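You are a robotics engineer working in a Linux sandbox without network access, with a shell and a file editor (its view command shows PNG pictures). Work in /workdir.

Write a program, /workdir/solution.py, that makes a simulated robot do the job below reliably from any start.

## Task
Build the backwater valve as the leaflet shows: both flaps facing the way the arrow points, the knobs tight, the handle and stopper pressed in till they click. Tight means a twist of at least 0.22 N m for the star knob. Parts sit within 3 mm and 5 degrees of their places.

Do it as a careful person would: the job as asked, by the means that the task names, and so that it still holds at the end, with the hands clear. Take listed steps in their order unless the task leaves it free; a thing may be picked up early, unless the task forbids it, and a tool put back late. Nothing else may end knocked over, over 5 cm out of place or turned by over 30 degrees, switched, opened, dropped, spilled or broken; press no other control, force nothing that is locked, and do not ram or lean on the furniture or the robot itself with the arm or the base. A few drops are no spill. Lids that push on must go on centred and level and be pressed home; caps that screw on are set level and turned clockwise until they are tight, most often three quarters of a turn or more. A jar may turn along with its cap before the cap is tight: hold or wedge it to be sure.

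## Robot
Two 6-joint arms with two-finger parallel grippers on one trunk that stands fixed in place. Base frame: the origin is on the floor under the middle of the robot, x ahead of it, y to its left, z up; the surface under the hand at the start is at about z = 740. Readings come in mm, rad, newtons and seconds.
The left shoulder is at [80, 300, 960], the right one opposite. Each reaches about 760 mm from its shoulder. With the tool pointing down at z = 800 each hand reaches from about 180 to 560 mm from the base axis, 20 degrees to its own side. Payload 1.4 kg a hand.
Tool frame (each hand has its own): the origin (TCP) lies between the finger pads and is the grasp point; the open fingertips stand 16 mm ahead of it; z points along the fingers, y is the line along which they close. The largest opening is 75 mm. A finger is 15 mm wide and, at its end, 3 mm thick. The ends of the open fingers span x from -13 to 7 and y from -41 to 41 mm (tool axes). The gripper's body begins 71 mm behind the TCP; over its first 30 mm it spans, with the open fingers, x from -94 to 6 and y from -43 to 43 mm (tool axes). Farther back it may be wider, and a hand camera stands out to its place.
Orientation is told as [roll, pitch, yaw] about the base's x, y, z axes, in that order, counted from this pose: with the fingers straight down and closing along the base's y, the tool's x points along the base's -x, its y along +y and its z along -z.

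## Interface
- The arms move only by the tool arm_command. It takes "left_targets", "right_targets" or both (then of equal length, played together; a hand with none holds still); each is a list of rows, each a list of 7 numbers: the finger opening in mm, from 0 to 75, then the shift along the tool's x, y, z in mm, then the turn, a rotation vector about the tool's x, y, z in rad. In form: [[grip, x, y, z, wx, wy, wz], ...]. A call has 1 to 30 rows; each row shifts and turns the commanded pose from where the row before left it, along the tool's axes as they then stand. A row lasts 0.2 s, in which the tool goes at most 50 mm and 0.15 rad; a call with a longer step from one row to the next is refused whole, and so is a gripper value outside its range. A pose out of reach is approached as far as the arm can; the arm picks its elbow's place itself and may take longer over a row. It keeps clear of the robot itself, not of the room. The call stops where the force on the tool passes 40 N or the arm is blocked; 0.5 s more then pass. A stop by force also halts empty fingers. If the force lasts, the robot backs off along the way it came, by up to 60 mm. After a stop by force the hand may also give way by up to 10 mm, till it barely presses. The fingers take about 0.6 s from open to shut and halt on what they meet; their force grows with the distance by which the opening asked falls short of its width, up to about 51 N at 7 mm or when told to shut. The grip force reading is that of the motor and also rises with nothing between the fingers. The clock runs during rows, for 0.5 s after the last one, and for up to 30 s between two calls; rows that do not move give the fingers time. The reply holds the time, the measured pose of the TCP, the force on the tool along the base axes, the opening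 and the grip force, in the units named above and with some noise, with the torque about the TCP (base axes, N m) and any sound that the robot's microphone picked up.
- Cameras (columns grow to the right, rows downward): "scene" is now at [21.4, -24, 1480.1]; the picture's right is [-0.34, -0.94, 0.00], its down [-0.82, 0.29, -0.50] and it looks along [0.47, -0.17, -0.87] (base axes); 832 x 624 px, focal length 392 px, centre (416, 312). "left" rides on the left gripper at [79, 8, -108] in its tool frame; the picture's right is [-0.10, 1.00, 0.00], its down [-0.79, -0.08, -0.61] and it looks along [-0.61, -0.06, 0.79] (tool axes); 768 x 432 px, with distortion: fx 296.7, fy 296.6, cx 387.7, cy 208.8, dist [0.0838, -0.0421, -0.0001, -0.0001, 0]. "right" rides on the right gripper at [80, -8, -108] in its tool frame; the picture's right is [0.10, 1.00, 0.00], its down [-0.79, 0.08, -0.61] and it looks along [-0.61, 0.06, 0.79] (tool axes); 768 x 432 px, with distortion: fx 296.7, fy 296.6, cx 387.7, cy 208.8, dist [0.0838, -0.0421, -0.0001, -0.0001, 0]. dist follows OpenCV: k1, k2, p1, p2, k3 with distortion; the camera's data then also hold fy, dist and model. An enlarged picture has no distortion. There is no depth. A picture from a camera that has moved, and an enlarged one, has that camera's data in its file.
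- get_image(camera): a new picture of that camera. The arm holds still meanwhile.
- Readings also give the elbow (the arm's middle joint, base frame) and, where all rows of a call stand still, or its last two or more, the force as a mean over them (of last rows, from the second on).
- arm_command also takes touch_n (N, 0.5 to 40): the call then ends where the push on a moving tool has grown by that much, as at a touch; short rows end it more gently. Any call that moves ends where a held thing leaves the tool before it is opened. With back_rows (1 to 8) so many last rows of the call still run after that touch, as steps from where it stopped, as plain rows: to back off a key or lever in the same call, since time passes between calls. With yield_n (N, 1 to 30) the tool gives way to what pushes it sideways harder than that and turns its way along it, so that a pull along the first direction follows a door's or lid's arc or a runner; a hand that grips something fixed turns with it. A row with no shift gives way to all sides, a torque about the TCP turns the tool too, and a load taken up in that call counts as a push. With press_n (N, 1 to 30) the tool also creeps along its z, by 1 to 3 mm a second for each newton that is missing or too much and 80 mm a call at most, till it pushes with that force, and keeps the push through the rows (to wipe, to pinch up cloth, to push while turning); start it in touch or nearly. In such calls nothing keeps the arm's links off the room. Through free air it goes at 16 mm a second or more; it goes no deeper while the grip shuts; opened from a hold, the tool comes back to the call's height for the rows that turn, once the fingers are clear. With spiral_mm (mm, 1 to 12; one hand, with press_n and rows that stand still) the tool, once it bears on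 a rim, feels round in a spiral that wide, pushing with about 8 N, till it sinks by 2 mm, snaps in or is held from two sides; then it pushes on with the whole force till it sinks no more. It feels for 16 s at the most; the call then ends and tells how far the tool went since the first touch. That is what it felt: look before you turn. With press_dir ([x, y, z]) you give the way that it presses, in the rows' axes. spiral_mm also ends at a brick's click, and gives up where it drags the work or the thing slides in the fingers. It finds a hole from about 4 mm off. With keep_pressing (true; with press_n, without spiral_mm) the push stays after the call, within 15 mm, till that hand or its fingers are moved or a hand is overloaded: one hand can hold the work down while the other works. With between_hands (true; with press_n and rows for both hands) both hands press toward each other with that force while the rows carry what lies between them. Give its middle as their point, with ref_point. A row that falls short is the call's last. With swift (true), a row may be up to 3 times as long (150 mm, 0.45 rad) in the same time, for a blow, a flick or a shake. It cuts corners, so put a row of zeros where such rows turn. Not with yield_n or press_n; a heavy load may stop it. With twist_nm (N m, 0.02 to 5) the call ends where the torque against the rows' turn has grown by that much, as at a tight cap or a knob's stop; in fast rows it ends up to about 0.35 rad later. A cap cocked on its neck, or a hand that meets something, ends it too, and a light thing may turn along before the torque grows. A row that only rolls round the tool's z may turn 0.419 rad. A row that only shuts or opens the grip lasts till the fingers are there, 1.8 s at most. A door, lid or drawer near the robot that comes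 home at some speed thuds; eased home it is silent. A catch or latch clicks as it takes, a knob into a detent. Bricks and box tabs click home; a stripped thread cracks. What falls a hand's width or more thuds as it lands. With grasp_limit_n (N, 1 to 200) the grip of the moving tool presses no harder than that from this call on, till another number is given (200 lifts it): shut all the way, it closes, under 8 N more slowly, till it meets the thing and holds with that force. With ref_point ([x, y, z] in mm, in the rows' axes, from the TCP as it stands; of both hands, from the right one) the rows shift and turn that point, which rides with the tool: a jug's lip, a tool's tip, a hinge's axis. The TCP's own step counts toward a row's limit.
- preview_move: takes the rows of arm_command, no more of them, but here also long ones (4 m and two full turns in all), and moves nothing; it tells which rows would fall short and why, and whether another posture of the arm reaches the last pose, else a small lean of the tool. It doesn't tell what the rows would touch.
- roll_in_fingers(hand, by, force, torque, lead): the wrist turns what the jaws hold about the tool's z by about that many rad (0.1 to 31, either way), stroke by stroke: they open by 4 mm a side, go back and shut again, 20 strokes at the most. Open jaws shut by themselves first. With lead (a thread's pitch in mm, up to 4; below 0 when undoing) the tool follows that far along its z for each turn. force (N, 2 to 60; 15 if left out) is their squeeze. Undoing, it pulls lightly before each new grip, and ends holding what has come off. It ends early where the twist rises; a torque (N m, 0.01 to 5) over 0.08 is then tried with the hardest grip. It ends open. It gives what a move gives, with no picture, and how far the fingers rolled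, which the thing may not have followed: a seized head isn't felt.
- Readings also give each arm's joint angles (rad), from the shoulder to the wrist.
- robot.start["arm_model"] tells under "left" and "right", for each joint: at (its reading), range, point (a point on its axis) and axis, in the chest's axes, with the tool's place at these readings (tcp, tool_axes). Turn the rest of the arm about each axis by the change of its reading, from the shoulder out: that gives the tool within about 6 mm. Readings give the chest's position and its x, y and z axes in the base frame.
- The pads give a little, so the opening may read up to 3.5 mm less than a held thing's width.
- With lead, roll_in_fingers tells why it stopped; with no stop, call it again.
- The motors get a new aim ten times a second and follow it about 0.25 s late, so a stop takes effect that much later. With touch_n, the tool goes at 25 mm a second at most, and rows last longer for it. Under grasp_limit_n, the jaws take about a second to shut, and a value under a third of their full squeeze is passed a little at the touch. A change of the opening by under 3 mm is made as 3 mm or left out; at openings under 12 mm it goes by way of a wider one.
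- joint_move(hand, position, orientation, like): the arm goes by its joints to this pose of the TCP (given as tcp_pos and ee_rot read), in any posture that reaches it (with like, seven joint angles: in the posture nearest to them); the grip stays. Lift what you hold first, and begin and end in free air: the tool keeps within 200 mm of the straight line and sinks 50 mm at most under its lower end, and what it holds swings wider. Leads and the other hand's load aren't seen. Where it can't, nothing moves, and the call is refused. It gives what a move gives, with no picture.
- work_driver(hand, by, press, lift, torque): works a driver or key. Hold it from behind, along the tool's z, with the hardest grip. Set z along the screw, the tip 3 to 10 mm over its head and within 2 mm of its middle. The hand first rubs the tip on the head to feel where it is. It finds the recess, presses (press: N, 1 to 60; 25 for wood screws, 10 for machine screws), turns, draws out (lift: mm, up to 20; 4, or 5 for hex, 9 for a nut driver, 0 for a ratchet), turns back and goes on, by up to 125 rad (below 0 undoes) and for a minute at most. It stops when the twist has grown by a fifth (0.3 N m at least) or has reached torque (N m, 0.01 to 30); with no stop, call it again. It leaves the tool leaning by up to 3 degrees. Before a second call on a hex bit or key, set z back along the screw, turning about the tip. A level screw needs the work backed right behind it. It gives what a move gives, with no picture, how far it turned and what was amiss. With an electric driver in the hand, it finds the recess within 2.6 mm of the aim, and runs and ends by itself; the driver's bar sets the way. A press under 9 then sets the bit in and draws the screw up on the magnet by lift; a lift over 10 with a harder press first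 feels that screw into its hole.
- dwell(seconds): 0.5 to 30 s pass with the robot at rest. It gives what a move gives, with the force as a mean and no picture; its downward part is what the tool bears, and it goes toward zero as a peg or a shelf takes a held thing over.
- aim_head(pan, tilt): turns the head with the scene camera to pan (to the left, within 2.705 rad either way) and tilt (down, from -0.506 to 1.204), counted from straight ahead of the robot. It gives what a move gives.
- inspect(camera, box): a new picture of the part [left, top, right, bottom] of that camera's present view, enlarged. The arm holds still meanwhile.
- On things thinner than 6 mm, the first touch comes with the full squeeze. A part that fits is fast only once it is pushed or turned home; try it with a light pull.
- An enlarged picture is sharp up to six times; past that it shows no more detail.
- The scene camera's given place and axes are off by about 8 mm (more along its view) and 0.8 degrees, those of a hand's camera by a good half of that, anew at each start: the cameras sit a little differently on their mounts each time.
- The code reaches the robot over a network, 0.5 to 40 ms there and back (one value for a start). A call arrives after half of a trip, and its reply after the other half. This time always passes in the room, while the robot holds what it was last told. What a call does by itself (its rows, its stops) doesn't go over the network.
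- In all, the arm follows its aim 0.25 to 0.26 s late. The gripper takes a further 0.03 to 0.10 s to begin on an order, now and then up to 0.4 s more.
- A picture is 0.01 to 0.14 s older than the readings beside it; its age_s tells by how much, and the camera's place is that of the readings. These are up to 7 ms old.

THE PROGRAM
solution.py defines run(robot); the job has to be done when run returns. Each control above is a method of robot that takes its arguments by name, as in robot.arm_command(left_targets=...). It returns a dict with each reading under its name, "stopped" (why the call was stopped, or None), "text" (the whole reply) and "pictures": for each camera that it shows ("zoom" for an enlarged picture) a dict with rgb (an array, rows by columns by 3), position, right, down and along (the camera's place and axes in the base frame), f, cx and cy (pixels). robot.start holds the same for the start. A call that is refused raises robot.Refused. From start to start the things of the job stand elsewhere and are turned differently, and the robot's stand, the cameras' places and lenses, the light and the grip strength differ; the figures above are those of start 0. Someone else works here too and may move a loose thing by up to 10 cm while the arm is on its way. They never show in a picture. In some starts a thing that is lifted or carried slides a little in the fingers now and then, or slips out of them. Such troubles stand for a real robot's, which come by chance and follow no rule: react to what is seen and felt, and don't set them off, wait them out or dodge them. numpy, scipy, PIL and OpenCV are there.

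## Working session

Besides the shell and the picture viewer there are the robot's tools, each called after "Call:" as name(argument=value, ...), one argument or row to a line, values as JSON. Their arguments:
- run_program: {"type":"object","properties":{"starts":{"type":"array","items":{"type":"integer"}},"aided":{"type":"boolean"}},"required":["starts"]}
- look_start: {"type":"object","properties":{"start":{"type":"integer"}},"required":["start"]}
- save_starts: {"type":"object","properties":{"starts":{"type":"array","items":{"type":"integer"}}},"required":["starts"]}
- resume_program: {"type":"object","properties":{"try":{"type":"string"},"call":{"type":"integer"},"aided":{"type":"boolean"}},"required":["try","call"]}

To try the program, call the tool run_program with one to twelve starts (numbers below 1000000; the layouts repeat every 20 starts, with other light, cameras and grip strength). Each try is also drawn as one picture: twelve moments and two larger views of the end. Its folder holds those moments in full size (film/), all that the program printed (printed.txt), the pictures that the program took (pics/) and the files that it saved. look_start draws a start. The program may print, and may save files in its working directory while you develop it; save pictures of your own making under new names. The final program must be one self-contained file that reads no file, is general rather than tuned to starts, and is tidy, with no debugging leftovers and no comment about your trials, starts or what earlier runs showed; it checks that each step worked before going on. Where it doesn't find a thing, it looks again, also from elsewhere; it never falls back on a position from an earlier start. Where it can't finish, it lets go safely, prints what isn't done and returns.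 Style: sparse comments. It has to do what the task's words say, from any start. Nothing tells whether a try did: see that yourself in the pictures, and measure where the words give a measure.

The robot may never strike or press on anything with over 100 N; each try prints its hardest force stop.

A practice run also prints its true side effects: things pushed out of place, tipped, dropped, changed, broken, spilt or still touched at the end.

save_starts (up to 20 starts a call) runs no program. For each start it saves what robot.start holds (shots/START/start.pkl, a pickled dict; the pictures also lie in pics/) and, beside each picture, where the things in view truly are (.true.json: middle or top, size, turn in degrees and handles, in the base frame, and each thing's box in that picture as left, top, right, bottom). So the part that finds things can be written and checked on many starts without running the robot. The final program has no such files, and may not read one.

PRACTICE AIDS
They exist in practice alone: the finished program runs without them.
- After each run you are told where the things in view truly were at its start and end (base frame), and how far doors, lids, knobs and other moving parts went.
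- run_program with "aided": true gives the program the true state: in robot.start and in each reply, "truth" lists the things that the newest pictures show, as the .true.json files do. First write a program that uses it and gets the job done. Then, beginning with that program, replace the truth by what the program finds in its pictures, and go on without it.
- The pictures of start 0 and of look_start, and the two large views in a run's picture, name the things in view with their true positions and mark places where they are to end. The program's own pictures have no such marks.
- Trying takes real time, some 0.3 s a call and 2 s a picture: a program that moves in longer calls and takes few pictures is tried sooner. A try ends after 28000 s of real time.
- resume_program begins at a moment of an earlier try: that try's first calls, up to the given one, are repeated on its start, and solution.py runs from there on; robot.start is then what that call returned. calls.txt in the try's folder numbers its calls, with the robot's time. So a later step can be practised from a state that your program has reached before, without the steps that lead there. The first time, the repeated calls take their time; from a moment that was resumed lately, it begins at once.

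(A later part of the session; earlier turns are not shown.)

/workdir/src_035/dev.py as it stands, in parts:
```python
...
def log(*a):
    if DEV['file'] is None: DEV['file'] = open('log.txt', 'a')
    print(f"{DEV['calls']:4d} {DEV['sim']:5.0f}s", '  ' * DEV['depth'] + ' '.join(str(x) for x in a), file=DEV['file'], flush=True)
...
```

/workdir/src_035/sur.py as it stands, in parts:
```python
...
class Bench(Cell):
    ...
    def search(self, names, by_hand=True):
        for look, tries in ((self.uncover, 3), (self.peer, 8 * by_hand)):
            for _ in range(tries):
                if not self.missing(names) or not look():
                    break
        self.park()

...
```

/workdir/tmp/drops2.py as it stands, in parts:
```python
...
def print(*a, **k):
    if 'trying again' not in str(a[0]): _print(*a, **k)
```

Call:
run_program(
  starts=[84,73,75,60,62,63],
)

```text
start 84: the program ran to its end; ended at 2510 s after 1233 calls; force stops 4, the hardest at 58 N; side effects: bw block was pushed out of place; picture: runs/036_start84/film.png
truly, at the start (base frame, mm): steel flap gate middle [273.0, 640.0, 815.0], turned -157.0 degrees; black flap gate middle [338.0, 668.0, 815.0], turned -157.0 degrees; lid gasket middle [155.0, 467.0, 757.0], turned -27.0 degrees; backwater valve lid middle [672.0, 136.0, 758.0], turned 129.0 degrees; star knob middle [441.0, 176.0, 753.0], turned 56.0 degrees; star knob middle [344.0, 135.0, 753.0], turned -94.0 degrees; star knob middle [264.0, 307.0, 753.0], turned 86.0 degrees; locking handle middle [459.0, 26.0, 752.0], turned -146.0 degrees; test stopper middle [621.0, -30.0, 756.0], turned 175.0 degrees; lever block middle [499.0, 88.0, 757.0], turned -45.0 degrees; backwater valve leaflet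 middle [845.0, 381.0, 873.0], turned -56.0 degrees; gasket rest middle [155.0, 467.0, 748.0], turned -27.0 degrees
truly, at the end (base frame, mm): lid gasket middle [433.0, 375.0, 891.0], turned 135.0 degrees; backwater valve lid middle [433.0, 375.0, 911.0], turned -45.0 degrees; star knob middle [417.0, 496.0, 914.0], turned -106.0 degrees; star knob middle [556.0, 361.0, 914.0], turned 31.0 degrees; star knob middle [446.0, 253.0, 914.0], turned 70.0 degrees; star knob middle [307.0, 389.0, 914.0], turned -178.0 degrees; locking handle middle [474.0, 334.0, 912.0], turned -47.0 degrees; test stopper middle [388.0, 420.0, 917.0], turned -132.0 degrees; gasket rest middle [155.0, 467.0, 748.0], turned -27.0 degrees; gate rack middle [310.0, 656.0, 762.0], turned 23.0 degrees
the black gate slipped out of the fingers; trying again
no way found to bring the black gate to its place; trying again
the black gate is not where it should be; trying again
the left arm was stopped on its way: stopped in row 30 (left hand): the force on the tool passed its limit at 46 N (the readings are from after the stop); the commanded pose is now the measured one; trying again
the left arm was stopped on its way: stopped in row 9 (left hand): the force on the tool passed its limit at 51 N (the readings are from after the stop); the commanded pose is now the measured one; trying again
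the left arm was stopped on its way: stopped in row 28 (left hand): the force on the tool passed its limit at 54 N (the readings are from after the stop); the commanded pose is now the measured one; trying again
the left arm was stopped on its way: stopped in row 28 (left hand): the force on the tool passed its limit at 58 N (the readings are from after the stop); the commanded pose is now the measured one; trying again
the lid slipped out of the fingers; trying again
the left hand met something; trying again
the left hand met something; trying again
The valve is built.
calls 1233 pics 253 real 2405 rss 305

start 73: the program ran to its end; ended at 2207 s after 1173 calls; force stops 0; side effects: none; picture: runs/036_start73/film.png
truly, at the start (base frame, mm): steel flap gate middle [223.0, 718.0, 815.0], turned -123.0 degrees; black flap gate middle [261.0, 777.0, 815.0], turned -123.0 degrees; lid gasket middle [61.0, 534.0, 757.0], turned -39.0 degrees; backwater valve lid middle [593.0, 235.0, 758.0], turned -46.0 degrees; star knob middle [319.0, 292.0, 753.0], turned 9.0 degrees; star knob middle [351.0, 638.0, 753.0], turned -161.0 degrees; star knob middle [334.0, 152.0, 753.0], turned -44.0 degrees; locking handle middle [675.0, 64.0, 752.0], turned 42.0 degrees; test stopper middle [474.0, 64.0, 756.0], turned -63.0 degrees; lever block middle [428.0, 159.0, 757.0], turned -45.0 degrees; backwater valve leaflet middle [760.0, 456.0, 873.0], turned -62.0 degrees
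truly, at the end (base frame, mm): lid gasket middle [359.0, 445.0, 891.0], turned -45.0 degrees; backwater valve lid middle [362.0, 445.0, 911.0], turned -45.0 degrees; star knob middle [485.0, 431.0, 914.0], turned -15.0 degrees; star knob middle [239.0, 461.0, 914.0], turned 50.0 degrees; star knob middle [346.0, 567.0, 914.0], turned -132.0 degrees; star knob middle [376.0, 322.0, 914.0], turned -12.0 degrees; locking handle middle [402.0, 404.0, 912.0], turned 135.0 degrees; test stopper middle [317.0, 491.0, 917.0], turned 26.0 degrees; gasket rest middle [60.0, 533.0, 748.0], turned -39.0 degrees; gate rack middle [244.0, 749.0, 762.0], turned 57.0 degrees
the steel gate slipped out of the fingers; trying again
the black gate slipped out of the fingers; trying again
the knob 3 slipped out of the fingers; trying again
The valve is built.
calls 1173 pics 220 real 2180 rss 304

start 75: the program ran to its end; ended at 2199 s after 1147 calls; force stops 0; side effects: none; picture: runs/036_start75/film.png
truly, at the start (base frame, mm): steel flap gate middle [653.0, -296.0, 815.0], turned 144.0 degrees; black flap gate middle [709.0, -337.0, 815.0], turned 144.0 degrees; lid gasket middle [506.0, -167.0, 757.0], turned -166.0 degrees; backwater valve lid middle [133.0, -705.0, 758.0], turned -140.0 degrees; star knob middle [291.0, -312.0, 753.0], turned 1.0 degrees; star knob middle [233.0, -264.0, 753.0], turned 58.0 degrees; star knob middle [203.0, -335.0, 753.0], turned 76.0 degrees; locking handle middle [352.0, -625.0, 752.0], turned 61.0 degrees; test stopper middle [-28.0, -609.0, 756.0], turned -125.0 degrees; lever block middle [88.0, -499.0, 757.0], turned -135.0 degrees; backwater valve leaflet middle [381.0, -843.0, 873.0], turned -143.0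 degrees
truly, at the end (base frame, mm): steel flap gate middle [405.0, -401.0, 823.0], turned -135.0 degrees; black flap gate middle [355.0, -450.0, 823.0], turned -135.0 degrees; lid gasket middle [374.0, -432.0, 891.0], turned -135.0 degrees; backwater valve lid middle [375.0, -431.0, 911.0], turned -135.0 degrees; star knob middle [497.0, -418.0, 914.0], turned -125.0 degrees; star knob middle [362.0, -553.0, 914.0], turned 38.0 degrees; star knob middle [251.0, -444.0, 914.0], turned 114.0 degrees; star knob middle [390.0, -308.0, 914.0], turned -6.0 degrees; locking handle middle [334.0, -472.0, 912.0], turned 44.0 degrees; test stopper middle [420.0, -385.0, 917.0], turned 6.0 degrees
the steel gate slipped out of the fingers; trying again
the handle is not where it should be; trying again
the handle is not where it should be; trying again
the stopper slipped out of the fingers; trying again
The valve is built.
calls 1147 pics 244 real 2188 rss 377

start 60: the program ran to its end; ended at 1918 s after 1028 calls; force stops 5, the hardest at 59 N; side effects: none; picture: runs/036_start60/film.png
truly, at the start (base frame, mm): steel flap gate middle [507.0, 26.0, 815.0], turned 149.0 degrees; black flap gate middle [567.0, -10.0, 815.0], turned 149.0 degrees; lid gasket middle [316.0, -26.0, 757.0], turned -89.0 degrees; backwater valve lid middle [491.0, -680.0, 758.0], turned -89.0 degrees; star knob middle [324.0, -227.0, 753.0], turned 170.0 degrees; star knob middle [346.0, -496.0, 753.0], turned -99.0 degrees; star knob middle [633.0, -273.0, 753.0], turned 78.0 degrees; star knob middle [340.0, -401.0, 753.0], turned -122.0 degrees; locking handle middle [270.0, -476.0, 752.0], turned -80.0 degrees; gasket rest middle [316.0, -26.0,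 748.0], turned -89.0 degrees; lever block middle [315.0, -590.0, 757.0], turned -90.0 degrees; gate rack middle [541.0, 6.0, 762.0], turned -31.0 degrees
truly, at the end (base frame, mm): steel flap gate middle [469.0, -297.0, 823.0], turned -90.0 degrees; black flap gate middle [470.0, -368.0, 823.0], turned -90.0 degrees; lid gasket middle [470.0, -340.0, 891.0], turned -90.0 degrees; backwater valve lid middle [471.0, -339.0, 911.0], turned -90.0 degrees; star knob middle [392.0, -438.0, 914.0], turned -156.0 degrees; star knob middle [547.0, -438.0, 914.0], turned -81.0 degrees; star knob middle [546.0, -243.0, 914.0], turned -180.0 degrees; star knob middle [394.0, -244.0, 914.0], turned -60.0 degrees; locking handle middle [471.0, -397.0, 912.0], turned 89.0 degrees; test stopper middle [470.0, -275.0, 917.0], turned -47.0 degrees; lever block middle [315.0, -590.0, 757.0], turned -90.0 degrees
the right arm was stopped on its way: stopped in row 3 (right hand): the force on the tool passed its limit at 59 N (the readings are from after the stop); the commanded pose is now the measured one; trying again
The valve is built.
calls 1028 pics 185 real 1800 rss 309

start 62: the program ran to its end; ended at 1932 s after 1045 calls; force stops 0; side effects: none; picture: runs/036_start62/film.png
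truly, at the start (base frame, mm): steel flap gate middle [567.0, 204.0, 815.0], turned -178.0 degrees; black flap gate middle [637.0, 206.0, 815.0], turned -178.0 degrees; lid gasket middle [404.0, 229.0, 757.0], turned -90.0 degrees; backwater valve lid middle [600.0, -415.0, 758.0], turned 85.0 degrees; star knob middle [350.0, 65.0, 753.0], turned 76.0 degrees; star knob middle [357.0, -31.0, 753.0], turned 53.0 degrees; star knob middle [398.0, -177.0, 753.0], turned 10.0 degrees; star knob middle [416.0, 48.0, 753.0], turned -129.0 degrees; locking handle middle [481.0, -221.0, 752.0], turned -95.0 degrees; test stopper middle [434.0, -75.0, 756.0], turned -91.0 degrees; lever block middle [415.0, -290.0, 757.0], turned -90.0 degrees; gasket rest middle [404.0, 229.0, 748.0], turned -90.0 degrees; gate rack middle [607.0, 205.0, 762.0], turned 2.0 degrees
truly, at the end (base frame, mm): lid gasket middle [570.0, -40.0, 891.0], turned -90.0 degrees; backwater valve lid middle [571.0, -40.0, 911.0], turned -90.0 degrees; star knob middle [492.0, -136.0, 914.0], turned 124.0 degrees; star knob middle [494.0, 58.0, 914.0], turned 61.0 degrees; star knob middle [646.0, -136.0, 914.0], turned 142.0 degrees; star knob middle [647.0, 56.0, 914.0], turned -80.0 degrees; locking handle middle [571.0, -98.0, 912.0], turned 90.0 degrees; test stopper middle [571.0, 24.0, 917.0], turned -82.0 degrees
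the knob 3 is not where it should be; trying again
The valve is built.
calls 1045 pics 191 real 1818 rss 302

start 63: the program ran to its end; ended at 2070 s after 883 calls; force stops 0; side effects: bw knob1 on the floor; picture: runs/036_start63/film.png
truly, at the start (base frame, mm): steel flap gate middle [721.0, 319.0, 815.0], turned 150.0 degrees; black flap gate middle [782.0, 285.0, 815.0], turned 150.0 degrees; lid gasket middle [436.0, 358.0, 757.0], turned -99.0 degrees; backwater valve lid middle [599.0, -301.0, 758.0], turned -96.0 degrees; star knob middle [411.0, -15.0, 753.0], turned 117.0 degrees; star knob middle [408.0, 188.0, 753.0], turned -29.0 degrees; star knob middle [342.0, -120.0, 753.0], turned -77.0 degrees; star knob middle [374.0, 76.0, 753.0], turned -25.0 degrees; locking handle middle [365.0, -343.0, 752.0], turned 123.0 degrees; test stopper middle [448.0, -371.0, 756.0], turned -13.0 degrees; lever block middle [415.0, -240.0, 757.0], turned -90.0 degrees; gasket rest middle [436.0, 358.0, 748.0], turned -99.0 degrees; gate rack middle [756.0, 300.0, 762.0], turned -30.0 degrees
truly, at the end (base frame, mm): steel flap gate middle [570.0, 52.0, 823.0], turned -90.0 degrees; lid gasket middle [571.0, 9.0, 891.0], turned 90.0 degrees; backwater valve lid middle [571.0, 10.0, 911.0], turned -90.0 degrees; star knob middle [646.0, 107.0, 914.0], turned 164.0 degrees; star knob middle [342.0, -120.0, 753.0], turned -77.0 degrees; star knob middle [374.0, 76.0, 753.0], turned -25.0 degrees; locking handle middle [365.0, -343.0, 752.0], turned 123.0 degrees; test stopper middle [448.0, -371.0, 756.0], turned -13.0 degrees
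the knob 2 slipped out of the fingers; trying again
the knob 2 was not found; trying again
the knob 2 was not found; trying again
the knob 2 was not found; trying again
the knob 2 was not found; trying again
the knob 2 was not found; trying again
the knob 2 was not found; trying again
the knob 2 was not found; trying again
the knob 2 was not found; trying again
the knob 2 was not found; trying again
the knob 2 was not found; trying again
Stopped: the knob 2 was not found. Not done: knob 2, knob 3, knob 4, handle, stopper.
calls 883 pics 348 real 1982 rss 306
```

```bash
cd /workdir; cat tmp/ev.sh tmp/lg.sh; grep -n "slipped" runs/036_start63/log.txt | head -3; N=$(grep "slipped" runs/036_start63/log.txt | head -1 | awk '{print $1}'); tmp/lg.sh 036_start63 $((N-22)) $((N+3)) 200
```

```text
#!/bin/bash
# ev.sh run [from to] [extra pattern]
awk -v a=${2:-0} -v b=${3:-99999} '$1>=a && $1<=b' /workdir/runs/$1/log.txt | grep -E "PLAN|TROUBLE|STEP|STOPPED|TEXT${4:+|$4}" | grep -v "as much as was asked" | sed -E 's/ +/ /g; s/ Tq \[[^]]*\]//; s/stopped in row [0-9]+ \([a-z]+ hand\): //; s/; the commanded pose.*//; s/ -> None//; s/ cpu [0-9.]+//' | cut -c1-${W:-190}
#!/bin/bash
# lg.sh run from to [width]
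awk -v a=$2 -v b=$3 '$1>=a && $1<=b' /workdir/runs/$1/log.txt | sed -E 's/ +/ /g; s/ Tq \[[^]]*\]//; s/stopped in row [0-9]+ \([a-z]+ hand\): //; s/; the commanded pose.*//; s/ -> None//' | cut -c1-${4:-170}
845: 466   881s     TROUBLE in travel : the knob 2 slipped out of the fingers
846: 466   881s   TROUBLE in put : the knob 2 slipped out of the fingers
 444 830s L settle <-93.5,68.3,33.6 y-72 t132> 2.00 tries=1 -> 1.01 | at [-93.9 68.5 35.2] lag [0.1 0.2 0.8] open 53.6 F [-2. 1. -0.] 
 445 831s L fingers 0 | at [-94.4 68.3 34.2] lag [-0.1 0.6 -0.2] open 36.5 F [ 1. -1. 0.] 
 446 834s STOPPED the torque grew by the amount asked
 446 834s send {'twist_nm': 0.36} | at [-96.9 67.9 34.1] lag [0. 0. 0.] open 36.2 F [-1. -0. 1.]
 447 835s L fingers 53.70 | at [-97. 67.8 34.2] lag [-0.1 0.1 0.1] open 53.4 F [1. 0. 1.] 
 448 836s send {'twist_nm': 0.36} | at [-98. 67. 32.] lag [-0.6 0.7 -1.8] open 53.4 F [ 2. -1. -0.]
 448 836s leave left
 449 838s L glide <-100.1,46.6,77.6 y-95 t132> | at [-100.4 47.9 77.7] lag [1.3 0.4 0.1] open 53.4 F [ 0. 0. -1.] 
 450 844s R travel [-1.2 -0.3 1.7 1.2 0. 0. ] | at [ 548.9 -422.9 194.2] lag [ 0.4 0.7 -0.2] open 25.8 F [ 0. 1. -0.] 
 451 850s L travel [ 1.2 -0.3 1.7 1.2 0. 0. ] | at [-525.8 -417.1 192.8] lag [0.7 2.2 0.7] open 53.4 F [ 0. 1. -0.] 
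 451 850s examine knob 1 <-97.0,77.0,11.0 y35 t0> [1.5 1.5 6. 0.01 0.01 0.3 ]
 452 850s ~ examine KNOB sup 0.89 n 154 moved [0.6 0.2 0.2 0. 0.1 2.7]
 452 850s `examine -> True 
 452 850s === CHECKPOINT knob 1 done real 880s cpu 93s pics 118 rss 306 MB
 453 850s === STEP knob 2
 453 850s locate knob 2 <97.0,77.0,15.0 y0 t0> [1.5 1.5 6. 0.01 0.01 0.3 ]
 453 850s scan scene (leaflet knob 2 knob 3 knob 4 handle stopper block)
 454 850s review . (leaflet knob 2 knob 3 knob 4 handle stopper block)
 454 850s ~ review LEAFLET sup 0.74 n 153 moved [-10. 1.5 0.4 -0.3 0.2 1. ]
 454 850s ~ review KNOB sup 0.90 n 28 moved [-0.2 -0.2 -0. -0. 0. 0.1]
 454 850s ~ review KNOB sup 0.90 n 26 moved [-0.1 -0.1 -0. -0. 0. -0. ]
 454 850s ~ review KNOB sup 0.90 n 28 moved [-0.5 0.4 -0. -0. 0. 0.2]
 454 850s ~ review HANDLE sup 0.80 n 34 moved [ 0.4 -0.8 0. 0. -0. 0.2]
 454 850s ~ review STOPPER sup 0.78 n 42 moved [-1.3 1. -0.1 0. 0. -0. ]
 454 850s ~ review BLOCK sup 0.75 n 68 moved [ 0.2 -0.1 -0. -0. -0. -0.6]
 454 850s search (lid gasket steel gate black gate knob 1 knob 2 knob 3 knob 4)
 454 850s `locate -> knob 2 
 454 850s put knob 2 ((0.00 (<97.0,77.0,40.0 y0 t0> <97.0,77.0,24.0 y0 t0> <97.0,77.0,18.0 y0 t0> <97.0,77.0,11.0 y0 t0> <97.0,77.0,11.0 y-9 t0> <97.0,77.0,11.0 y-18 t0> <97.0,77.0,11.0 y-27 t0> <97.0
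 454 850s PLAN knob 2 0.8 cpu 0.5: (take right w37([0,1,12] 52)) put <97.0,77.0,18.0 y96 t0>
 454 850s take knob 2 right w37([0,1,12] 52)
 454 850s grab knob 2 right w37([0,1,12] 52)
 455 853s R fingers 51.33 | at [ 549. -422.8 194.3] lag [ 0.5 0.6 -0.1] open 51.9 F [-1. 0. 0.] 
 457 866s R travel <-167.8,-198.0,-75.2 y-71 t128> | at [-167.4 -196.1 -76.3] lag [ 2. -0.4 -1. ] open 51.9 F [-1. -1. -0.] 
 458 866s ~ spot KNOB sup 0.86 n 153 moved [-2.4 1.6 3.6 0.2 -0.1 -0.3]
 458 866s spot right knob 2 (8 8 2.50 0.01 0.01 0.10) -> <-180.6,-165.4,-146.4 y61 t0> 
 459 868s R glide <-174.4,-185.9,-103.1 y-72 t128> 60 touch_n=14 | at [-173.3 -185. -104.1] lag [ 0.9 -1.2 -1. ] open 51.9 F [-0. -1. 0.] 
 460 869s R settle <-174.4,-185.9,-103.1 y-72 t128> 1.20 -> 1.08 | at [-173.9 -186.2 -104.9] lag [-0.2 -0.3 -0.9] open 51.9 F [ 0. -1. 0.] 
 461 869s ~ spot KNOB sup 0.84 n 155 moved [ 0.3 -0.6 0.4 0.3 -0.4 -0.2]
 461 869s spot right knob 2 (8 8 2.50 0.01 0.01 0.10) -> <-180.0,-165.0,-146.0 y61 t1> 
 462 871s R glide <-177.4,-175.2,-125.2 y-72 t127> 25 touch_n=14 | at [-177.3 -174.5 -124.1] lag [ 0.8 -0.1 1.1] open 51.9 F [-0. -1. 1.] 
 462 871s R settle <-177.4,-175.2,-125.2 y-72 t127> 1.20 -> 0.99 | at [-177.3 -174.5 -124.1] lag [ 0.4 -0.1 0.6] open 51.9 F [-0. -1. 1.] 
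 463 872s R fingers 0 | at [-177.5 -174.8 -124.2] lag [0.1 0.1 0.5] open 36.8 F [-1. -1. -0.] 
 463 872s clasp right knob 2 w37([0,1,12] 52) | at [-177.5 -174.8 -124.2] lag [0.1 0.1 0.5] open 36.8 F [-1. -1. -0.] 
 463 872s `grab -> True cpu 1.8
 464 874s R glide <-177.5,-174.8,-94.2 y-72 t127> 50 | at [-176.8 -174.8 -97.1] lag [-0.1 -0.6 -2.9] open 36.8 F [-0. -1. -0.] 
 464 874s R settle <-177.5,-174.8,-94.2 y-72 t127> 4 tries=2 -> 1.62 | at [-176.8 -174.8 -97.1] lag [-0. -0.3 -1.5] open 36.8 F [-0. -1. -0.] 
 465 874s ~ regard KNOB sup 0.78 n 128 moved [ 0.5 0.2 -0.4 0.4 -1.1 -6.2]
 465 874s ~ regard KNOB sup 0.78 n 128 moved [ 0.5 0.2 -0.4 0.4 -1.1 -6.3]
 465 874s PLAN knob 2 1.0 cpu 0.0: put <97.0,77.0,18.0 y84 t0>
 465 874s route top 961 ends 788 947 hazard 2.2 max 8.8
 466 881s STOPPED the held thing left the tool
 466 881s TEXT heard: thud, thud
 466 881s TEXT the held thing left the tool
 466 881s TROUBLE in travel : the knob 2 slipped out of the fingers
 466 881s TROUBLE in put : the knob 2 slipped out of the fingers
 466 881s recover
 466 881s clear_off left
 466 881s clear_off right
 467 882s TEXT heard: thud, thud
 467 882s R fingers 14.00 | at [-101. -113.4 52.2] lag [ 0.3 -0.2 -0.5] open 13.9 F [0. 0. 1.] 
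 469 891s R travel [-1.2 -0.3 1.7 1.2 0. 0. ] | at [ 550.8 -423. 195.6] lag [ 0.3 -1.2 1.1] open 13.9 F [-0. 0. -1.] 
 469 891s clear_off left
 469 891s clear_off right
 469 891s locate knob 2 <97.0,77.0,15.0 y0 t0> [1.5 1.5 6. 0.01 0.01 0.3 ]
 469 891s examine knob 2 <97.0,77.0,15.0 y0 t0> [1.5 1.5 6. 0.01 0.01 0.3 ]
```

View /workdir/runs/036_start63/film.png

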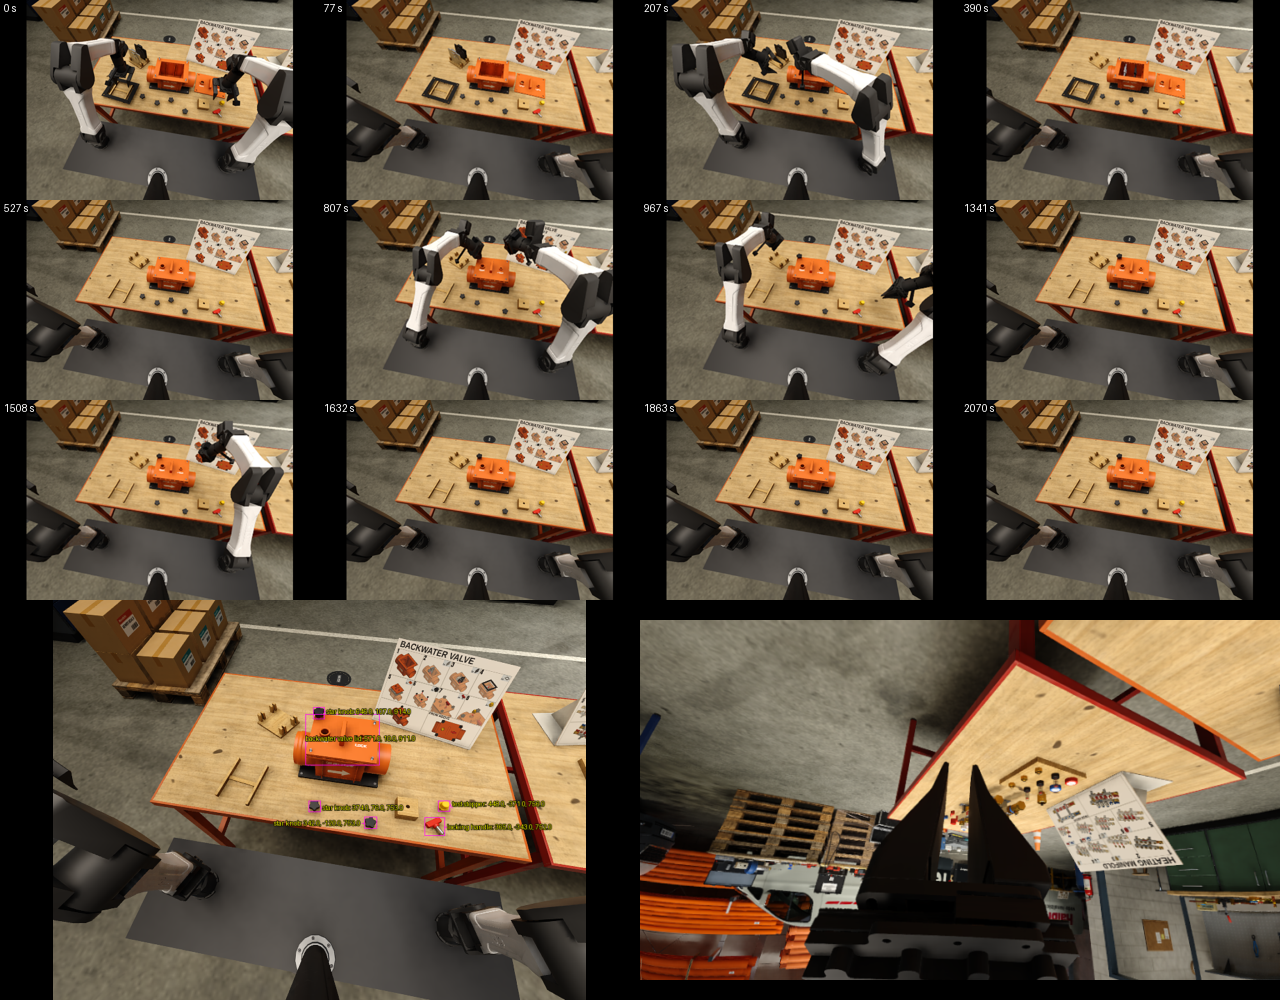

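```bash
cd /workdir; cat > tmp/slips.py <<'EOF'
import glob,re
for f in sorted(glob.glob('runs/0[23]*_start*/log.txt')):
    L=open(f).read().split('\n');last=-9
    for i,l in enumerate(L):
        m=re.search(r'TROUBLE in (\w+) : the (.*) slipped out',l)
        if m and i-last>8:
            last=i;name=m.group(2)
            at=next((re.search(r'at \[([^\]]*)\]',x).group(1) for x in L[i:i+25] if 'fingers 1' in x and 'at [' in x),'?')
            g=next((x for x in L[i::-1] if 'clasp' in x),'');gm=re.search(r'(w\d+\S* \d+\)) \| at \[([^\]]*)\]',g)
            pl=next((x for x in L[i:] if re.search(r'~ way|`examine -> True',x)),'')
            fo=next((re.search(r'<[^>]*>',x).group(0) for x in L[i:] if 'spot' in x and name in x and '-> <' in x),'?')
            print(f[5:-8],l.split()[0],name,m.group(1),'| took',gm and gm.group(1),gm and ' '.join(gm.group(2).split()),'| slip',' '.join(at.split()),'| found',fo)
EOF
python3 tmp/slips.py | grep -v "^034\|^033\|^02[0-6]" | cut -c1-200
```

```text
029_start25 889 knob 4 travel | took None None | slip 6.5 -133.8 54.3 | found <15.8,-209.1,-122.6 y-5 t180>
029_start25 1115 handle travel | took None None | slip 279.9 -177.5 -9.6 | found ?
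029_start31 130 black gate travel | took None None | slip -188. 124. 145.6 | found ?
029_start32 367 knob 1 travel | took None None | slip ? | found <-96.4,77.2,18.7 y23 t0>
030_start11 93 steel gate fingers | took None None | slip 16.3 -109.9 223.5 | found ?
030_start11 412 gasket fingers | took None None | slip -111. -5.4 61.8 | found <-15.7,-2.4,19.0 y-0 t0>
030_start11 615 lid fingers | took None None | slip 314.4 76.4 -46.7 | found <314.0,68.1,-150.9 y-3 t0>
030_start11 683 knob 1 fingers | took None None | slip 120.9 -174.5 -78.8 | found <158.9,-216.8,-123.7 y-9 t180>
030_start11 751 knob 2 fingers | took None None | slip 141.3 63.3 83.3 | found ?
030_start11 772 knob 3 fingers | took None None | slip 20.1 -169.8 -27. | found <94.4,-104.4,-147.0 y-34 t0>
030_start11 831 knob 4 fingers | took None None | slip 104.2 -81.6 63.1 | found <96.1,-78.2,18.9 y36 t0>
030_start11 897 handle fingers | took None None | slip 61.9 -154. 23.4 | found <24.4,-151.3,-131.7 y176 t98>
030_start11 1014 stopper fingers | took None None | slip 194.9 40. 114.9 | found ?
030_start13 83 steel gate fingers | took None None | slip -280.7 93.1 53.6 | found <-203.3,46.6,-131.4 y67 t92>
030_start13 204 black gate fingers | took None None | slip 321.6 -177.2 148. | found ?
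030_start13 410 gasket fingers | took None None | slip -279.6 -73.8 -98.9 | found <-271.2,-149.2,-131.7 y5 t1>
030_start13 617 lid fingers | took None None | slip 102.1 100.1 138.4 | found ?
030_start13 738 knob 1 fingers | took None None | slip -175.9 179.5 18.3 | found ?
030_start13 847 knob 2 fingers | took None None | slip 141.1 -152. -2. | found ?
030_start13 962 knob 3 fingers | took None None | slip -93.9 -69.2 119.6 | found ?
030_start13 1107 knob 4 fingers | took None None | slip 309.6 -143.6 67.7 | found ?
030_start13 1402 stopper fingers | took None None | slip 298.3 133.2 18.5 | found <324.2,187.4,-118.6 y-17 t179>
030_start16 94 steel gate fingers | took None None | slip -6.2 -102.1 196.5 | found ?
030_start16 162 black gate glide | took None None | slip ? | found <-265.3,166.5,-140.6 y-109 t3>
030_start16 183 black gate fingers | took None None | slip -238.9 146.7 70.3 | found ?
030_start16 277 gasket fingers | took None None | slip -177.6 -65.3 169. | found ?
030_start16 384 lid fingers | took None None | slip 407.9 25.6 -62. | found <405.3,21.5,-147.2 y-87 t1>
030_start16 500 knob 1 fingers | took None None | slip -55.3 -176.6 -35.7 | found <6.6,-176.2,-147.1 y-11 t1>
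030_start16 608 knob 2 fingers | took None None | slip -136.2 -58.6 117.7 | found ?
030_start16 716 knob 3 fingers | took None None | slip -91.6 -92.9 183.2 | found ?
030_start16 812 knob 4 fingers | took None None | slip 186.5 -126.4 21.4 | found <357.1,80.2,-139.4 y118 t58>
030_start16 933 handle fingers | took None None | slip 223.8 -156.2 -22.7 | found <264.5,-88.3,-132.5 y-112 t99>
030_start16 1280 stopper travel | took None None | slip 278.3 -35.1 122.1 | found ?
030_start17 87 steel gate fingers | took None None | slip 159.5 -101.8 199.8 | found ?
030_start17 320 black gate fingers | took None None | slip -1.7 -96.4 148.1 | found ?
030_start17 500 gasket fingers | took None None | slip -93.3 -36.6 113.5 | found <1.1,1.5,-8.2 y1 t4>
030_start17 637 lid travel | took None None | slip 304.3 103.7 4.3 | found <301.3,79.0,-149.6 y7 t0>
030_start17 997 knob 1 fingers | took None None | slip -140.4 17.7 70.1 | found ?
030_start17 1149 knob 2 fingers | took None None | slip -63.7 -64.5 41.9 | found ?
030_start17 1361 knob 3 fingers | took None None | slip -75.6 -88.3 66.1 | found ?
030_start17 1628 handle fingers | took None None | slip 372.7 -131.7 -85.8 | found <413.4,-66.2,-131.8 y-34 t98>
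030_start17 1860 stopper fingers | took None None | slip 337.4 23.4 -48.6 | found ?
030_start19 89 steel gate fingers | took None None | slip -9.9 -93.3 154.8 | found ?
030_start19 303 black gate fingers | took None None | slip 125.1 -126.3 168.5 | found ?
030_start19 452 gasket fingers | took None None | slip -217.2 14.8 85.6 | found ?
030_start19 570 lid fingers | took None None | slip 415.5 -35.1 22.8 | found <430.3,-35.7,-150.0 y14 t1>
030_start19 689 knob 1 fingers | took None None | slip 53.8 -152.6 46.4 | found <85.4,-147.7,-140.5 y114 t57>
030_start19 911 knob 2 fingers | took None None | slip -51.3 -35.9 151.6 | found <-89.1,91.5,15.2 y5 t0>
030_start19 1236 knob 4 fingers | took None None | slip 45.1 -119.3 138.4 | found ?
030_start19 1463 handle fingers | took None None | slip 267.5 -0.7 27.7 | found <182.4,87.2,-90.6 y70 t180>
030_start19 1553 handle travel | took None None | slip 228.8 -18.7 127.8 | found ?
030_start19 1695 stopper fingers | took None None | slip 100.7 -112.8 185.8 | found ?
030_start5 89 steel gate fingers | took None None | slip -156.9 57.7 203.6 | found ?
030_start5 131 black gate fingers | took None None | slip -45.1 -8.4 118.3 | found ?
030_start5 265 gasket fingers | took None None | slip -392.8 34.3 32. | found <-295.2,25.1,-130.0 y-8 t2>
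030_start5 326 lid fingers | took None None | slip 123.6 43. 120.5 | found ?
030_start5 433 knob 1 fingers | took None None | slip 65.6 -166.4 26.4 | found <169.1,-85.8,-130.3 y-155 t90>
030_start5 509 knob 2 fingers | took None None | slip 313.6 22.5 -16.4 | found ?
030_start5 532 knob 3 fingers | took None None | slip 18.1 -126.9 67.5 | found ?
030_start5 555 knob 4 fingers | took None None | slip 100.8 -81. 65.2 | found ?
030_start5 684 handle fingers | took None None | slip 170. -161.5 8. | found ?
031_start11 91 steel gate fingers | took None None | slip -32.2 -199.8 11.1 | found <-132.8,-172.3,-145.2 y137 t88>
031_start11 186 black gate fingers | took None None | slip -246.7 -79. -11.9 | found ?
031_start11 226 gasket fingers | took None None | slip -457.6 -150.3 -77.4 | found <-376.6,-120.9,-135.0 y16 t1>
031_start11 302 lid fingers | took None None | slip 328.7 39.1 -75.4 | found <329.6,27.3,-150.7 y-11 t0>
031_start11 626 knob 1 fingers | took None None | slip 154.7 -55.5 37.5 | found <19.1,-207.3,-139.9 y22 t56>
031_start11 759 knob 2 fingers | took None None | slip 299.1 -66.5 -85.7 | found <293.0,-74.4,-141.1 y81 t55>
031_start11 858 knob 4 fingers | took None None | slip 116.1 -155. 15. | found <-222.7,-177.1,-140.4 y-76 t55>
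031_start11 930 handle fingers | took None None | slip 284.5 -142.4 -66.5 | found <402.9,-167.8,-133.0 y-78 t98>
031_start11 1149 stopper fingers | took None None | slip 334. -35.9 -55.4 | found <320.4,-163.6,-133.4 y-91 t105>
031_start13 83 steel gate fingers | took None None | slip -287.5 87.7 51.6 | found ?
031_start13 143 black gate fingers | took None None | slip 278.3 -86.5 1.4 | found <271.0,-20.9,-136.7 y-107 t76>
031_start13 213 gasket fingers | took None None | slip -324.1 7.2 -58.8 | found <-322.3,-65.4,-128.8 y4 t1>
031_start13 298 lid fingers | took None None | slip 88.6 2.2 76.1 | found <90.3,-4.9,18.5 y-17 t8>
031_start13 365 knob 1 fingers | took None None | slip -114.1 150.6 -39.7 | found <-75.7,227.9,-120.9 y-18 t179>
031_start13 473 knob 2 fingers | took None None | slip -103.6 -120.6 41. | found ?
031_start13 505 knob 3 fingers | took None None | slip -94.1 -84.4 63.1 | found <-97.4,-77.9,19.8 y-1 t1>
031_start13 570 knob 4 fingers | took None None | slip 160.3 -164.4 -55.5 | found <165.4,-166.3,-147.4 y-39 t3>
031_start13 639 handle fingers | took None None | slip 87.1 -162.4 106.2 | found ?
031_start13 671 stopper fingers | took None None | slip 248.4 9.5 -5. | found ?
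031_start16 92 steel gate fingers | took None None | slip 27.8 -212.8 34.2 | found <47.9,-158.3,-132.5 y-13 t87>
031_start16 223 black gate fingers | took None None | slip 105.5 -249.2 59.2 | found ?
031_start16 336 gasket fingers | took None None | slip -209.4 -54. 64.1 | found <-265.8,49.6,-120.9 y71 t11>
031_start16 417 lid fingers | took None None | slip 416.7 -12.4 -73.1 | found <417.4,-18.6,-148.2 y-88 t1>
031_start16 494 knob 1 fingers | took None None | slip -52.5 -141.6 -78.8 | found <-74.0,-165.1,-129.5 y-43 t93>
031_start16 569 knob 2 fingers | took None None | slip -67.5 -74.5 73.7 | found <-86.7,-145.1,-141.1 y-26 t56>
031_start16 678 knob 3 fingers | took None None | slip -98.1 -84.7 64.7 | found <-96.5,-77.1,18.9 y-12 t1>
031_start16 721 knob 4 fingers | took None None | slip 225.3 -110.3 -59.6 | found <183.5,-98.5,-131.1 y-137 t88>
031_start16 807 handle fingers | took None None | slip 280. -161.8 -70.6 | found <404.4,-192.4,-135.4 y-150 t92>
031_start16 888 stopper fingers | took None None | slip -41.9 -3.3 84.4 | found ?
031_start17 90 steel gate fingers | took None None | slip 245.8 -133. 53. | found <127.5,-84.6,-148.4 y102 t88>
031_start17 221 black gate fingers | took None None | slip -121.1 -178.1 36.1 | found ?
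031_start17 342 gasket fingers | took None None | slip -347.9 -45.1 25.4 | found <-286.1,38.9,-114.4 y65 t13>
031_start17 479 lid fingers | took None None | slip 158.5 23.6 85.7 | found <292.1,9.8,-150.3 y-9 t0>
031_start17 791 knob 2 fingers | took None None | slip -42.5 -60.1 80.3 | found <26.1,-201.0,-149.6 y75 t0>
031_start17 843 knob 2 travel | took None None | slip 181.2 -125. -69.9 | found <183.9,-37.2,-125.0 y-13 t179>
031_start17 1129 knob 4 fingers | took None None | slip 228.9 -98.5 -23. | found <227.5,-83.0,-132.4 y130 t92>
031_start17 1220 handle fingers | took None None | slip 388.5 -102.1 -92.4 | found <341.0,-84.6,-128.6 y69 t98>
031_start17 1297 stopper fingers | took None None | slip 344.8 -36.9 -72.1 | found <266.2,-49.1,-133.2 y-156 t106>
031_start19 93 steel gate fingers | took None None | slip 184.2 -97.9 35.2 | found ?
031_start19 225 black gate fingers | took None None | slip 171.5 -219.1 55.8 | found ?
031_start19 393 gasket fingers | took None None | slip -132.1 -2. 60.7 | found <-3.5,2.6,-7.8 y1 t4>
031_start19 535 lid fingers | took None None | slip 447.9 -52.6 -70.4 | found <449.2,-60.2,-146.0 y-2 t1>
031_start19 611 knob 1 fingers | took None None | slip 13.2 -144.9 -40.3 | found <85.9,-128.1,-123.3 y-6 t178>
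031_start19 701 knob 2 fingers | took None None | slip -19.5 -34.9 82.2 | found <-33.4,-37.0,27.2 y119 t87>
031_start19 819 knob 3 fingers | took None None | slip -188.4 -78.4 36.2 | found <-277.6,-202.0,-123.7 y62 t180>
031_start19 903 knob 4 fingers | took None None | slip 137.9 -232.4 -9.8 | found <-36.3,-121.9,-123.2 y-39 t178>
031_start19 983 stopper fingers | took None None | slip 6.1 -144.5 27.2 | found ?
031_start5 84 steel gate fingers | took None None | slip -220.7 -57.9 16.8 | found ?
031_start5 131 black gate fingers | took None None | slip 185.6 -183.8 25.3 | found ?
031_start5 453 gasket fingers | took None None | slip -407.8 -29.6 24.1 | found <-320.3,-24.1,-141.0 y-160 t5>
031_start5 765 lid fingers | took None None | slip 296.1 15.2 44.1 | found <283.3,40.5,-149.5 y-72 t0>
031_start5 902 knob 1 fingers | took None None | slip -124.9 -155.9 -89.2 | found <-151.9,-200.6,-140.2 y172 t56>
031_start5 1049 knob 2 fingers | took None None | slip 449.1 -43.4 -93.4 | found <456.4,-49.5,-140.3 y61 t56>
031_start5 1184 knob 3 fingers | took None None | slip -12.3 -173.3 -21. | found <-7.8,-252.4,-143.3 y-169 t56>
031_start5 1298 knob 4 fingers | took None None | slip 102.2 -81.7 65.2 | found <95.4,-78.1,17.8 y-36 t1>
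031_start5 1506 stopper fingers | took None None | slip -64.7 -164.8 -65.2 | found <-32.6,-136.5,-131.6 y110 t106>
032_start45 74 steel gate glide | took None None | slip -212.4 126.6 26.9 | found <-212.3,135.5,-140.1 y-95 t2>
032_start45 593 knob 2 travel | took None None | slip 250.6 43.8 -37.6 | found <312.1,-47.4,-123.0 y-18 t179>
032_start45 993 knob 4 travel | took None None | slip -30.3 -208.9 -52.3 | found <59.0,-216.1,-120.6 y-31 t179>
032_start48 76 steel gate travel | took None None | slip -263.7 17. 50.8 | found <-291.3,35.6,-145.8 y-87 t79>
032_start56 194 gasket travel | took None None | slip -314.5 -147.4 -84.8 | found <-325.4,-90.2,-134.3 y23 t0>
032_start57 1129 handle travel | took None None | slip 167.4 -4.5 52.8 | found <321.3,65.2,-92.9 y-12 t179>
035_start61 265 lid travel | took None None | slip 89.2 12.2 75.3 | found <311.2,160.1,-148.3 y-16 t0>
035_start61 350 knob 1 travel | took None None | slip 109.2 -141.2 37.1 | found <107.3,-253.3,-125.6 y99 t91>
036_start63 466 knob 2 travel | took None None | slip -101. -113.4 52.2 | found ?
036_start73 98 steel gate glide | took None None | slip -45.1 -2.9 110.9 | found ?
036_start73 117 black gate glide | took None None | slip -303.9 158.7 32.9 | found <-310.4,177.5,-133.8 y-78 t8>
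036_start73 651 knob 3 travel | took None None | slip 50.3 -152.9 -65.1 | found <76.8,-140.1,-148.6 y-18 t0>
036_start75 110 steel gate glide | took None None | slip -44.2 0.6 62. | found ?
036_start75 1054 stopper travel | took None None | slip 289.6 0.3 -47. | found <298.5,-114.2,-131.8 y110 t106>
036_start84 121 black gate travel | took None None | slip -242.7 143.4 53.1 | found <-320.0,249.3,-139.4 y106 t88>
036_start84 306 lid travel | took None None | slip 204.2 -150.2 27.9 | found <84.8,-140.5,-58.7 y163 t96>
```

```bash
cd /workdir; tmp/ev.sh 036_start84 0 700 | grep -v "torque grew\|as much as" | cut -c1-200 | head -70
```

```text
 65 139s === STEP steel gate
 66 139s PLAN steel gate 1.3: (take left w44([1,0,121] 8)) put <-45.0,0.0,-132.0 y0 t0>
 78 154s PLAN steel gate 0.6: put <-45.0,0.0,-132.0 y0 t0>
 111 214s === STEP black gate
 112 214s PLAN black gate 5.4: (take left w14([0,-3,115] 15)) (pass <334.3,-74.2,-61.5 y21 t54> right w6([0,-41,97] 83)) put <25.0,0.0,-90.0 y0 t0>
 120 228s PLAN black gate 5.4: (pass <334.3,-74.2,-61.5 y21 t54> right w6([0,-41,97] 83)) put <25.0,0.0,-90.0 y0 t0>
 121 236s STOPPED the held thing left the tool
 121 236s TEXT the held thing left the tool
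 121 236s TROUBLE in travel : the black gate slipped out of the fingers
 121 236s TROUBLE in hand_over : the black gate slipped out of the fingers
 121 236s TROUBLE in put : the black gate slipped out of the fingers
 134 268s NO PLAN black gate <-318.2,246.4,-141.2 y106 t88> pick 0 put 44
 141 293s TROUBLE in put : no way found to bring the black gate to its place
 151 320s PLAN black gate 0.0: (take left w44([4,0,124] 38)) put <25.0,0.0,-132.0 y0 t0>
 159 328s TROUBLE in grab : the black gate is not where it should be
 159 328s TROUBLE in take : the black gate is not where it should be
 159 328s TROUBLE in put : the black gate is not where it should be
 169 361s PLAN black gate 7.3: (take left w44([-2,0,128] 135)) (pass <183.2,-149.1,-23.3 y-36 t78> right w6([0,-41,97] 83)) put <25.0,0.0,-90.0 y0 t0>
 180 382s PLAN black gate 7.4: (pass <183.2,-149.1,-23.3 y-36 t78> right w6([0,-41,97] 83)) put <25.0,0.0,-90.0 y0 t0>
 196 421s PLAN black gate 1.5: put <25.0,0.0,-90.0 y0 t0>
 228 472s === STEP gasket
 229 472s PLAN gasket 0.5: (take left w26([-30,77,-4] 0)) put <-0.0,0.0,9.5 y180 t0>
 240 490s PLAN gasket 0.4: put <-0.0,0.0,9.5 y180 t0>
 265 538s === STEP lid
 266 538s PLAN lid 4.0: (take left w14([-3,-11,18] 52)) (lay <320.4,-72.0,-150.3 y53 t0>) (take left w14([-3,-2,15] 8)) put <-0.0,0.0,3.0 y0 t0>
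 274 554s PLAN lid 7.4: (take left w23([58,0,15] 30)) (lay <306.4,-26.1,-150.3 y-119 t0>) (take left w14([-3,11,18] 52)) put <-0.0,0.0,3.0 y0 t0>
 287 570s PLAN lid 11.5: (lay <308.0,-40.9,-150.3 y-112 t0>) (take left w23([58,0,14] 15)) put <-0.0,0.0,3.0 y0 t0>
 288 581s STOPPED the force on the tool passed its limit at 46 N (the readings are from after the stop)
 288 581s TROUBLE in travel : the left arm was stopped on its way: the force on the tool passed its limit at 46 N (the readings are from after the stop)
 288 581s TROUBLE in lay : the left arm was stopped on its way: the force on the tool passed its limit at 46 N (the readings are from after the stop)
 288 581s TROUBLE in put : the left arm was stopped on its way: the force on the tool passed its limit at 46 N (the readings are from after the stop)
 292 595s PLAN lid 7.3: (lay <328.9,-40.7,-150.3 y-123 t0>) (take left w14([-3,11,18] 52)) put <-0.0,0.0,3.0 y0 t0>
 294 607s STOPPED the force on the tool passed its limit at 51 N (the readings are from after the stop)
 294 607s TROUBLE in travel : the left arm was stopped on its way: the force on the tool passed its limit at 51 N (the readings are from after the stop)
 294 607s TROUBLE in lay : the left arm was stopped on its way: the force on the tool passed its limit at 51 N (the readings are from after the stop)
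 294 607s TROUBLE in put : the left arm was stopped on its way: the force on the tool passed its limit at 51 N (the readings are from after the stop)
 297 618s PLAN lid 13.1: (lay <-206.7,304.2,-150.3 y-121 t0>) (take left w14([-3,-11,18] 52)) (lay <330.6,-33.2,-150.3 y66 t0>) (take left w36([-64,0,12] 0)) put <-0.0,0.0,3.0 y0 t0>
 298 629s STOPPED the force on the tool passed its limit at 54 N (the readings are from after the stop)
 298 629s TROUBLE in travel : the left arm was stopped on its way: the force on the tool passed its limit at 54 N (the readings are from after the stop)
 298 629s TROUBLE in lay : the left arm was stopped on its way: the force on the tool passed its limit at 54 N (the readings are from after the stop)
 298 629s TROUBLE in put : the left arm was stopped on its way: the force on the tool passed its limit at 54 N (the readings are from after the stop)
 301 638s PLAN lid 11.0: (lay <-190.1,293.1,-150.3 y-103 t0>) (take left w23([58,0,17] 45)) put <-0.0,0.0,3.0 y0 t0>
 302 648s STOPPED the force on the tool passed its limit at 58 N (the readings are from after the stop)
 302 648s TROUBLE in travel : the left arm was stopped on its way: the force on the tool passed its limit at 58 N (the readings are from after the stop)
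 302 648s TROUBLE in lay : the left arm was stopped on its way: the force on the tool passed its limit at 58 N (the readings are from after the stop)
 302 648s TROUBLE in put : the left arm was stopped on its way: the force on the tool passed its limit at 58 N (the readings are from after the stop)
 305 657s PLAN lid 7.1: (lay <310.3,-55.9,-150.3 y-119 t0>) (take left w14([-3,9,18] 38)) put <-0.0,0.0,3.0 y0 t0>
 306 663s STOPPED the held thing left the tool
 306 663s TEXT the held thing left the tool
 306 663s TROUBLE in travel : the lid slipped out of the fingers
 306 663s TROUBLE in lay : the lid slipped out of the fingers
 306 663s TROUBLE in put : the lid slipped out of the fingers
 345 779s PLAN lid 15.0: (take left w8([0,74,4] 90)) (pass <295.4,-118.3,62.5 y123 t39> right w14([-3,10,18] 45)) (pass <265.0,-142.2,40.3 y-131 t24> left w14([-3,-9,18] 52)) put <-0.0,0.0,3
 359 800s PLAN lid 14.5: (pass <295.4,-118.3,62.5 y123 t39> right w14([-3,10,18] 45)) (pass <265.0,-142.2,40.3 y-131 t24> left w14([-3,-9,18] 52)) put <-0.0,0.0,3.0 y0 t0>
 375 842s PLAN lid 5.2: (pass <267.9,-165.0,-12.1 y-114 t31> left w14([-3,-9,18] 52)) put <-0.0,0.0,3.0 y0 t0>
 393 884s PLAN lid 0.7: put <-0.0,0.0,3.0 y0 t0>
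 424 932s === STEP knob 1
 426 932s PLAN knob 1 0.0: (take left w37([-3,3,8] 0)) put <-97.0,77.0,18.0 y-168 t0>
 440 957s PLAN knob 1 0.0: put <-97.0,77.0,18.0 y-168 t0>
 590 1250s === STEP knob 2
 591 1250s PLAN knob 2 0.1: (take left w37([2,1,10] 23)) put <97.0,77.0,18.0 y-96 t0>
 602 1271s PLAN knob 2 0.1: put <97.0,77.0,18.0 y-96 t0>
```

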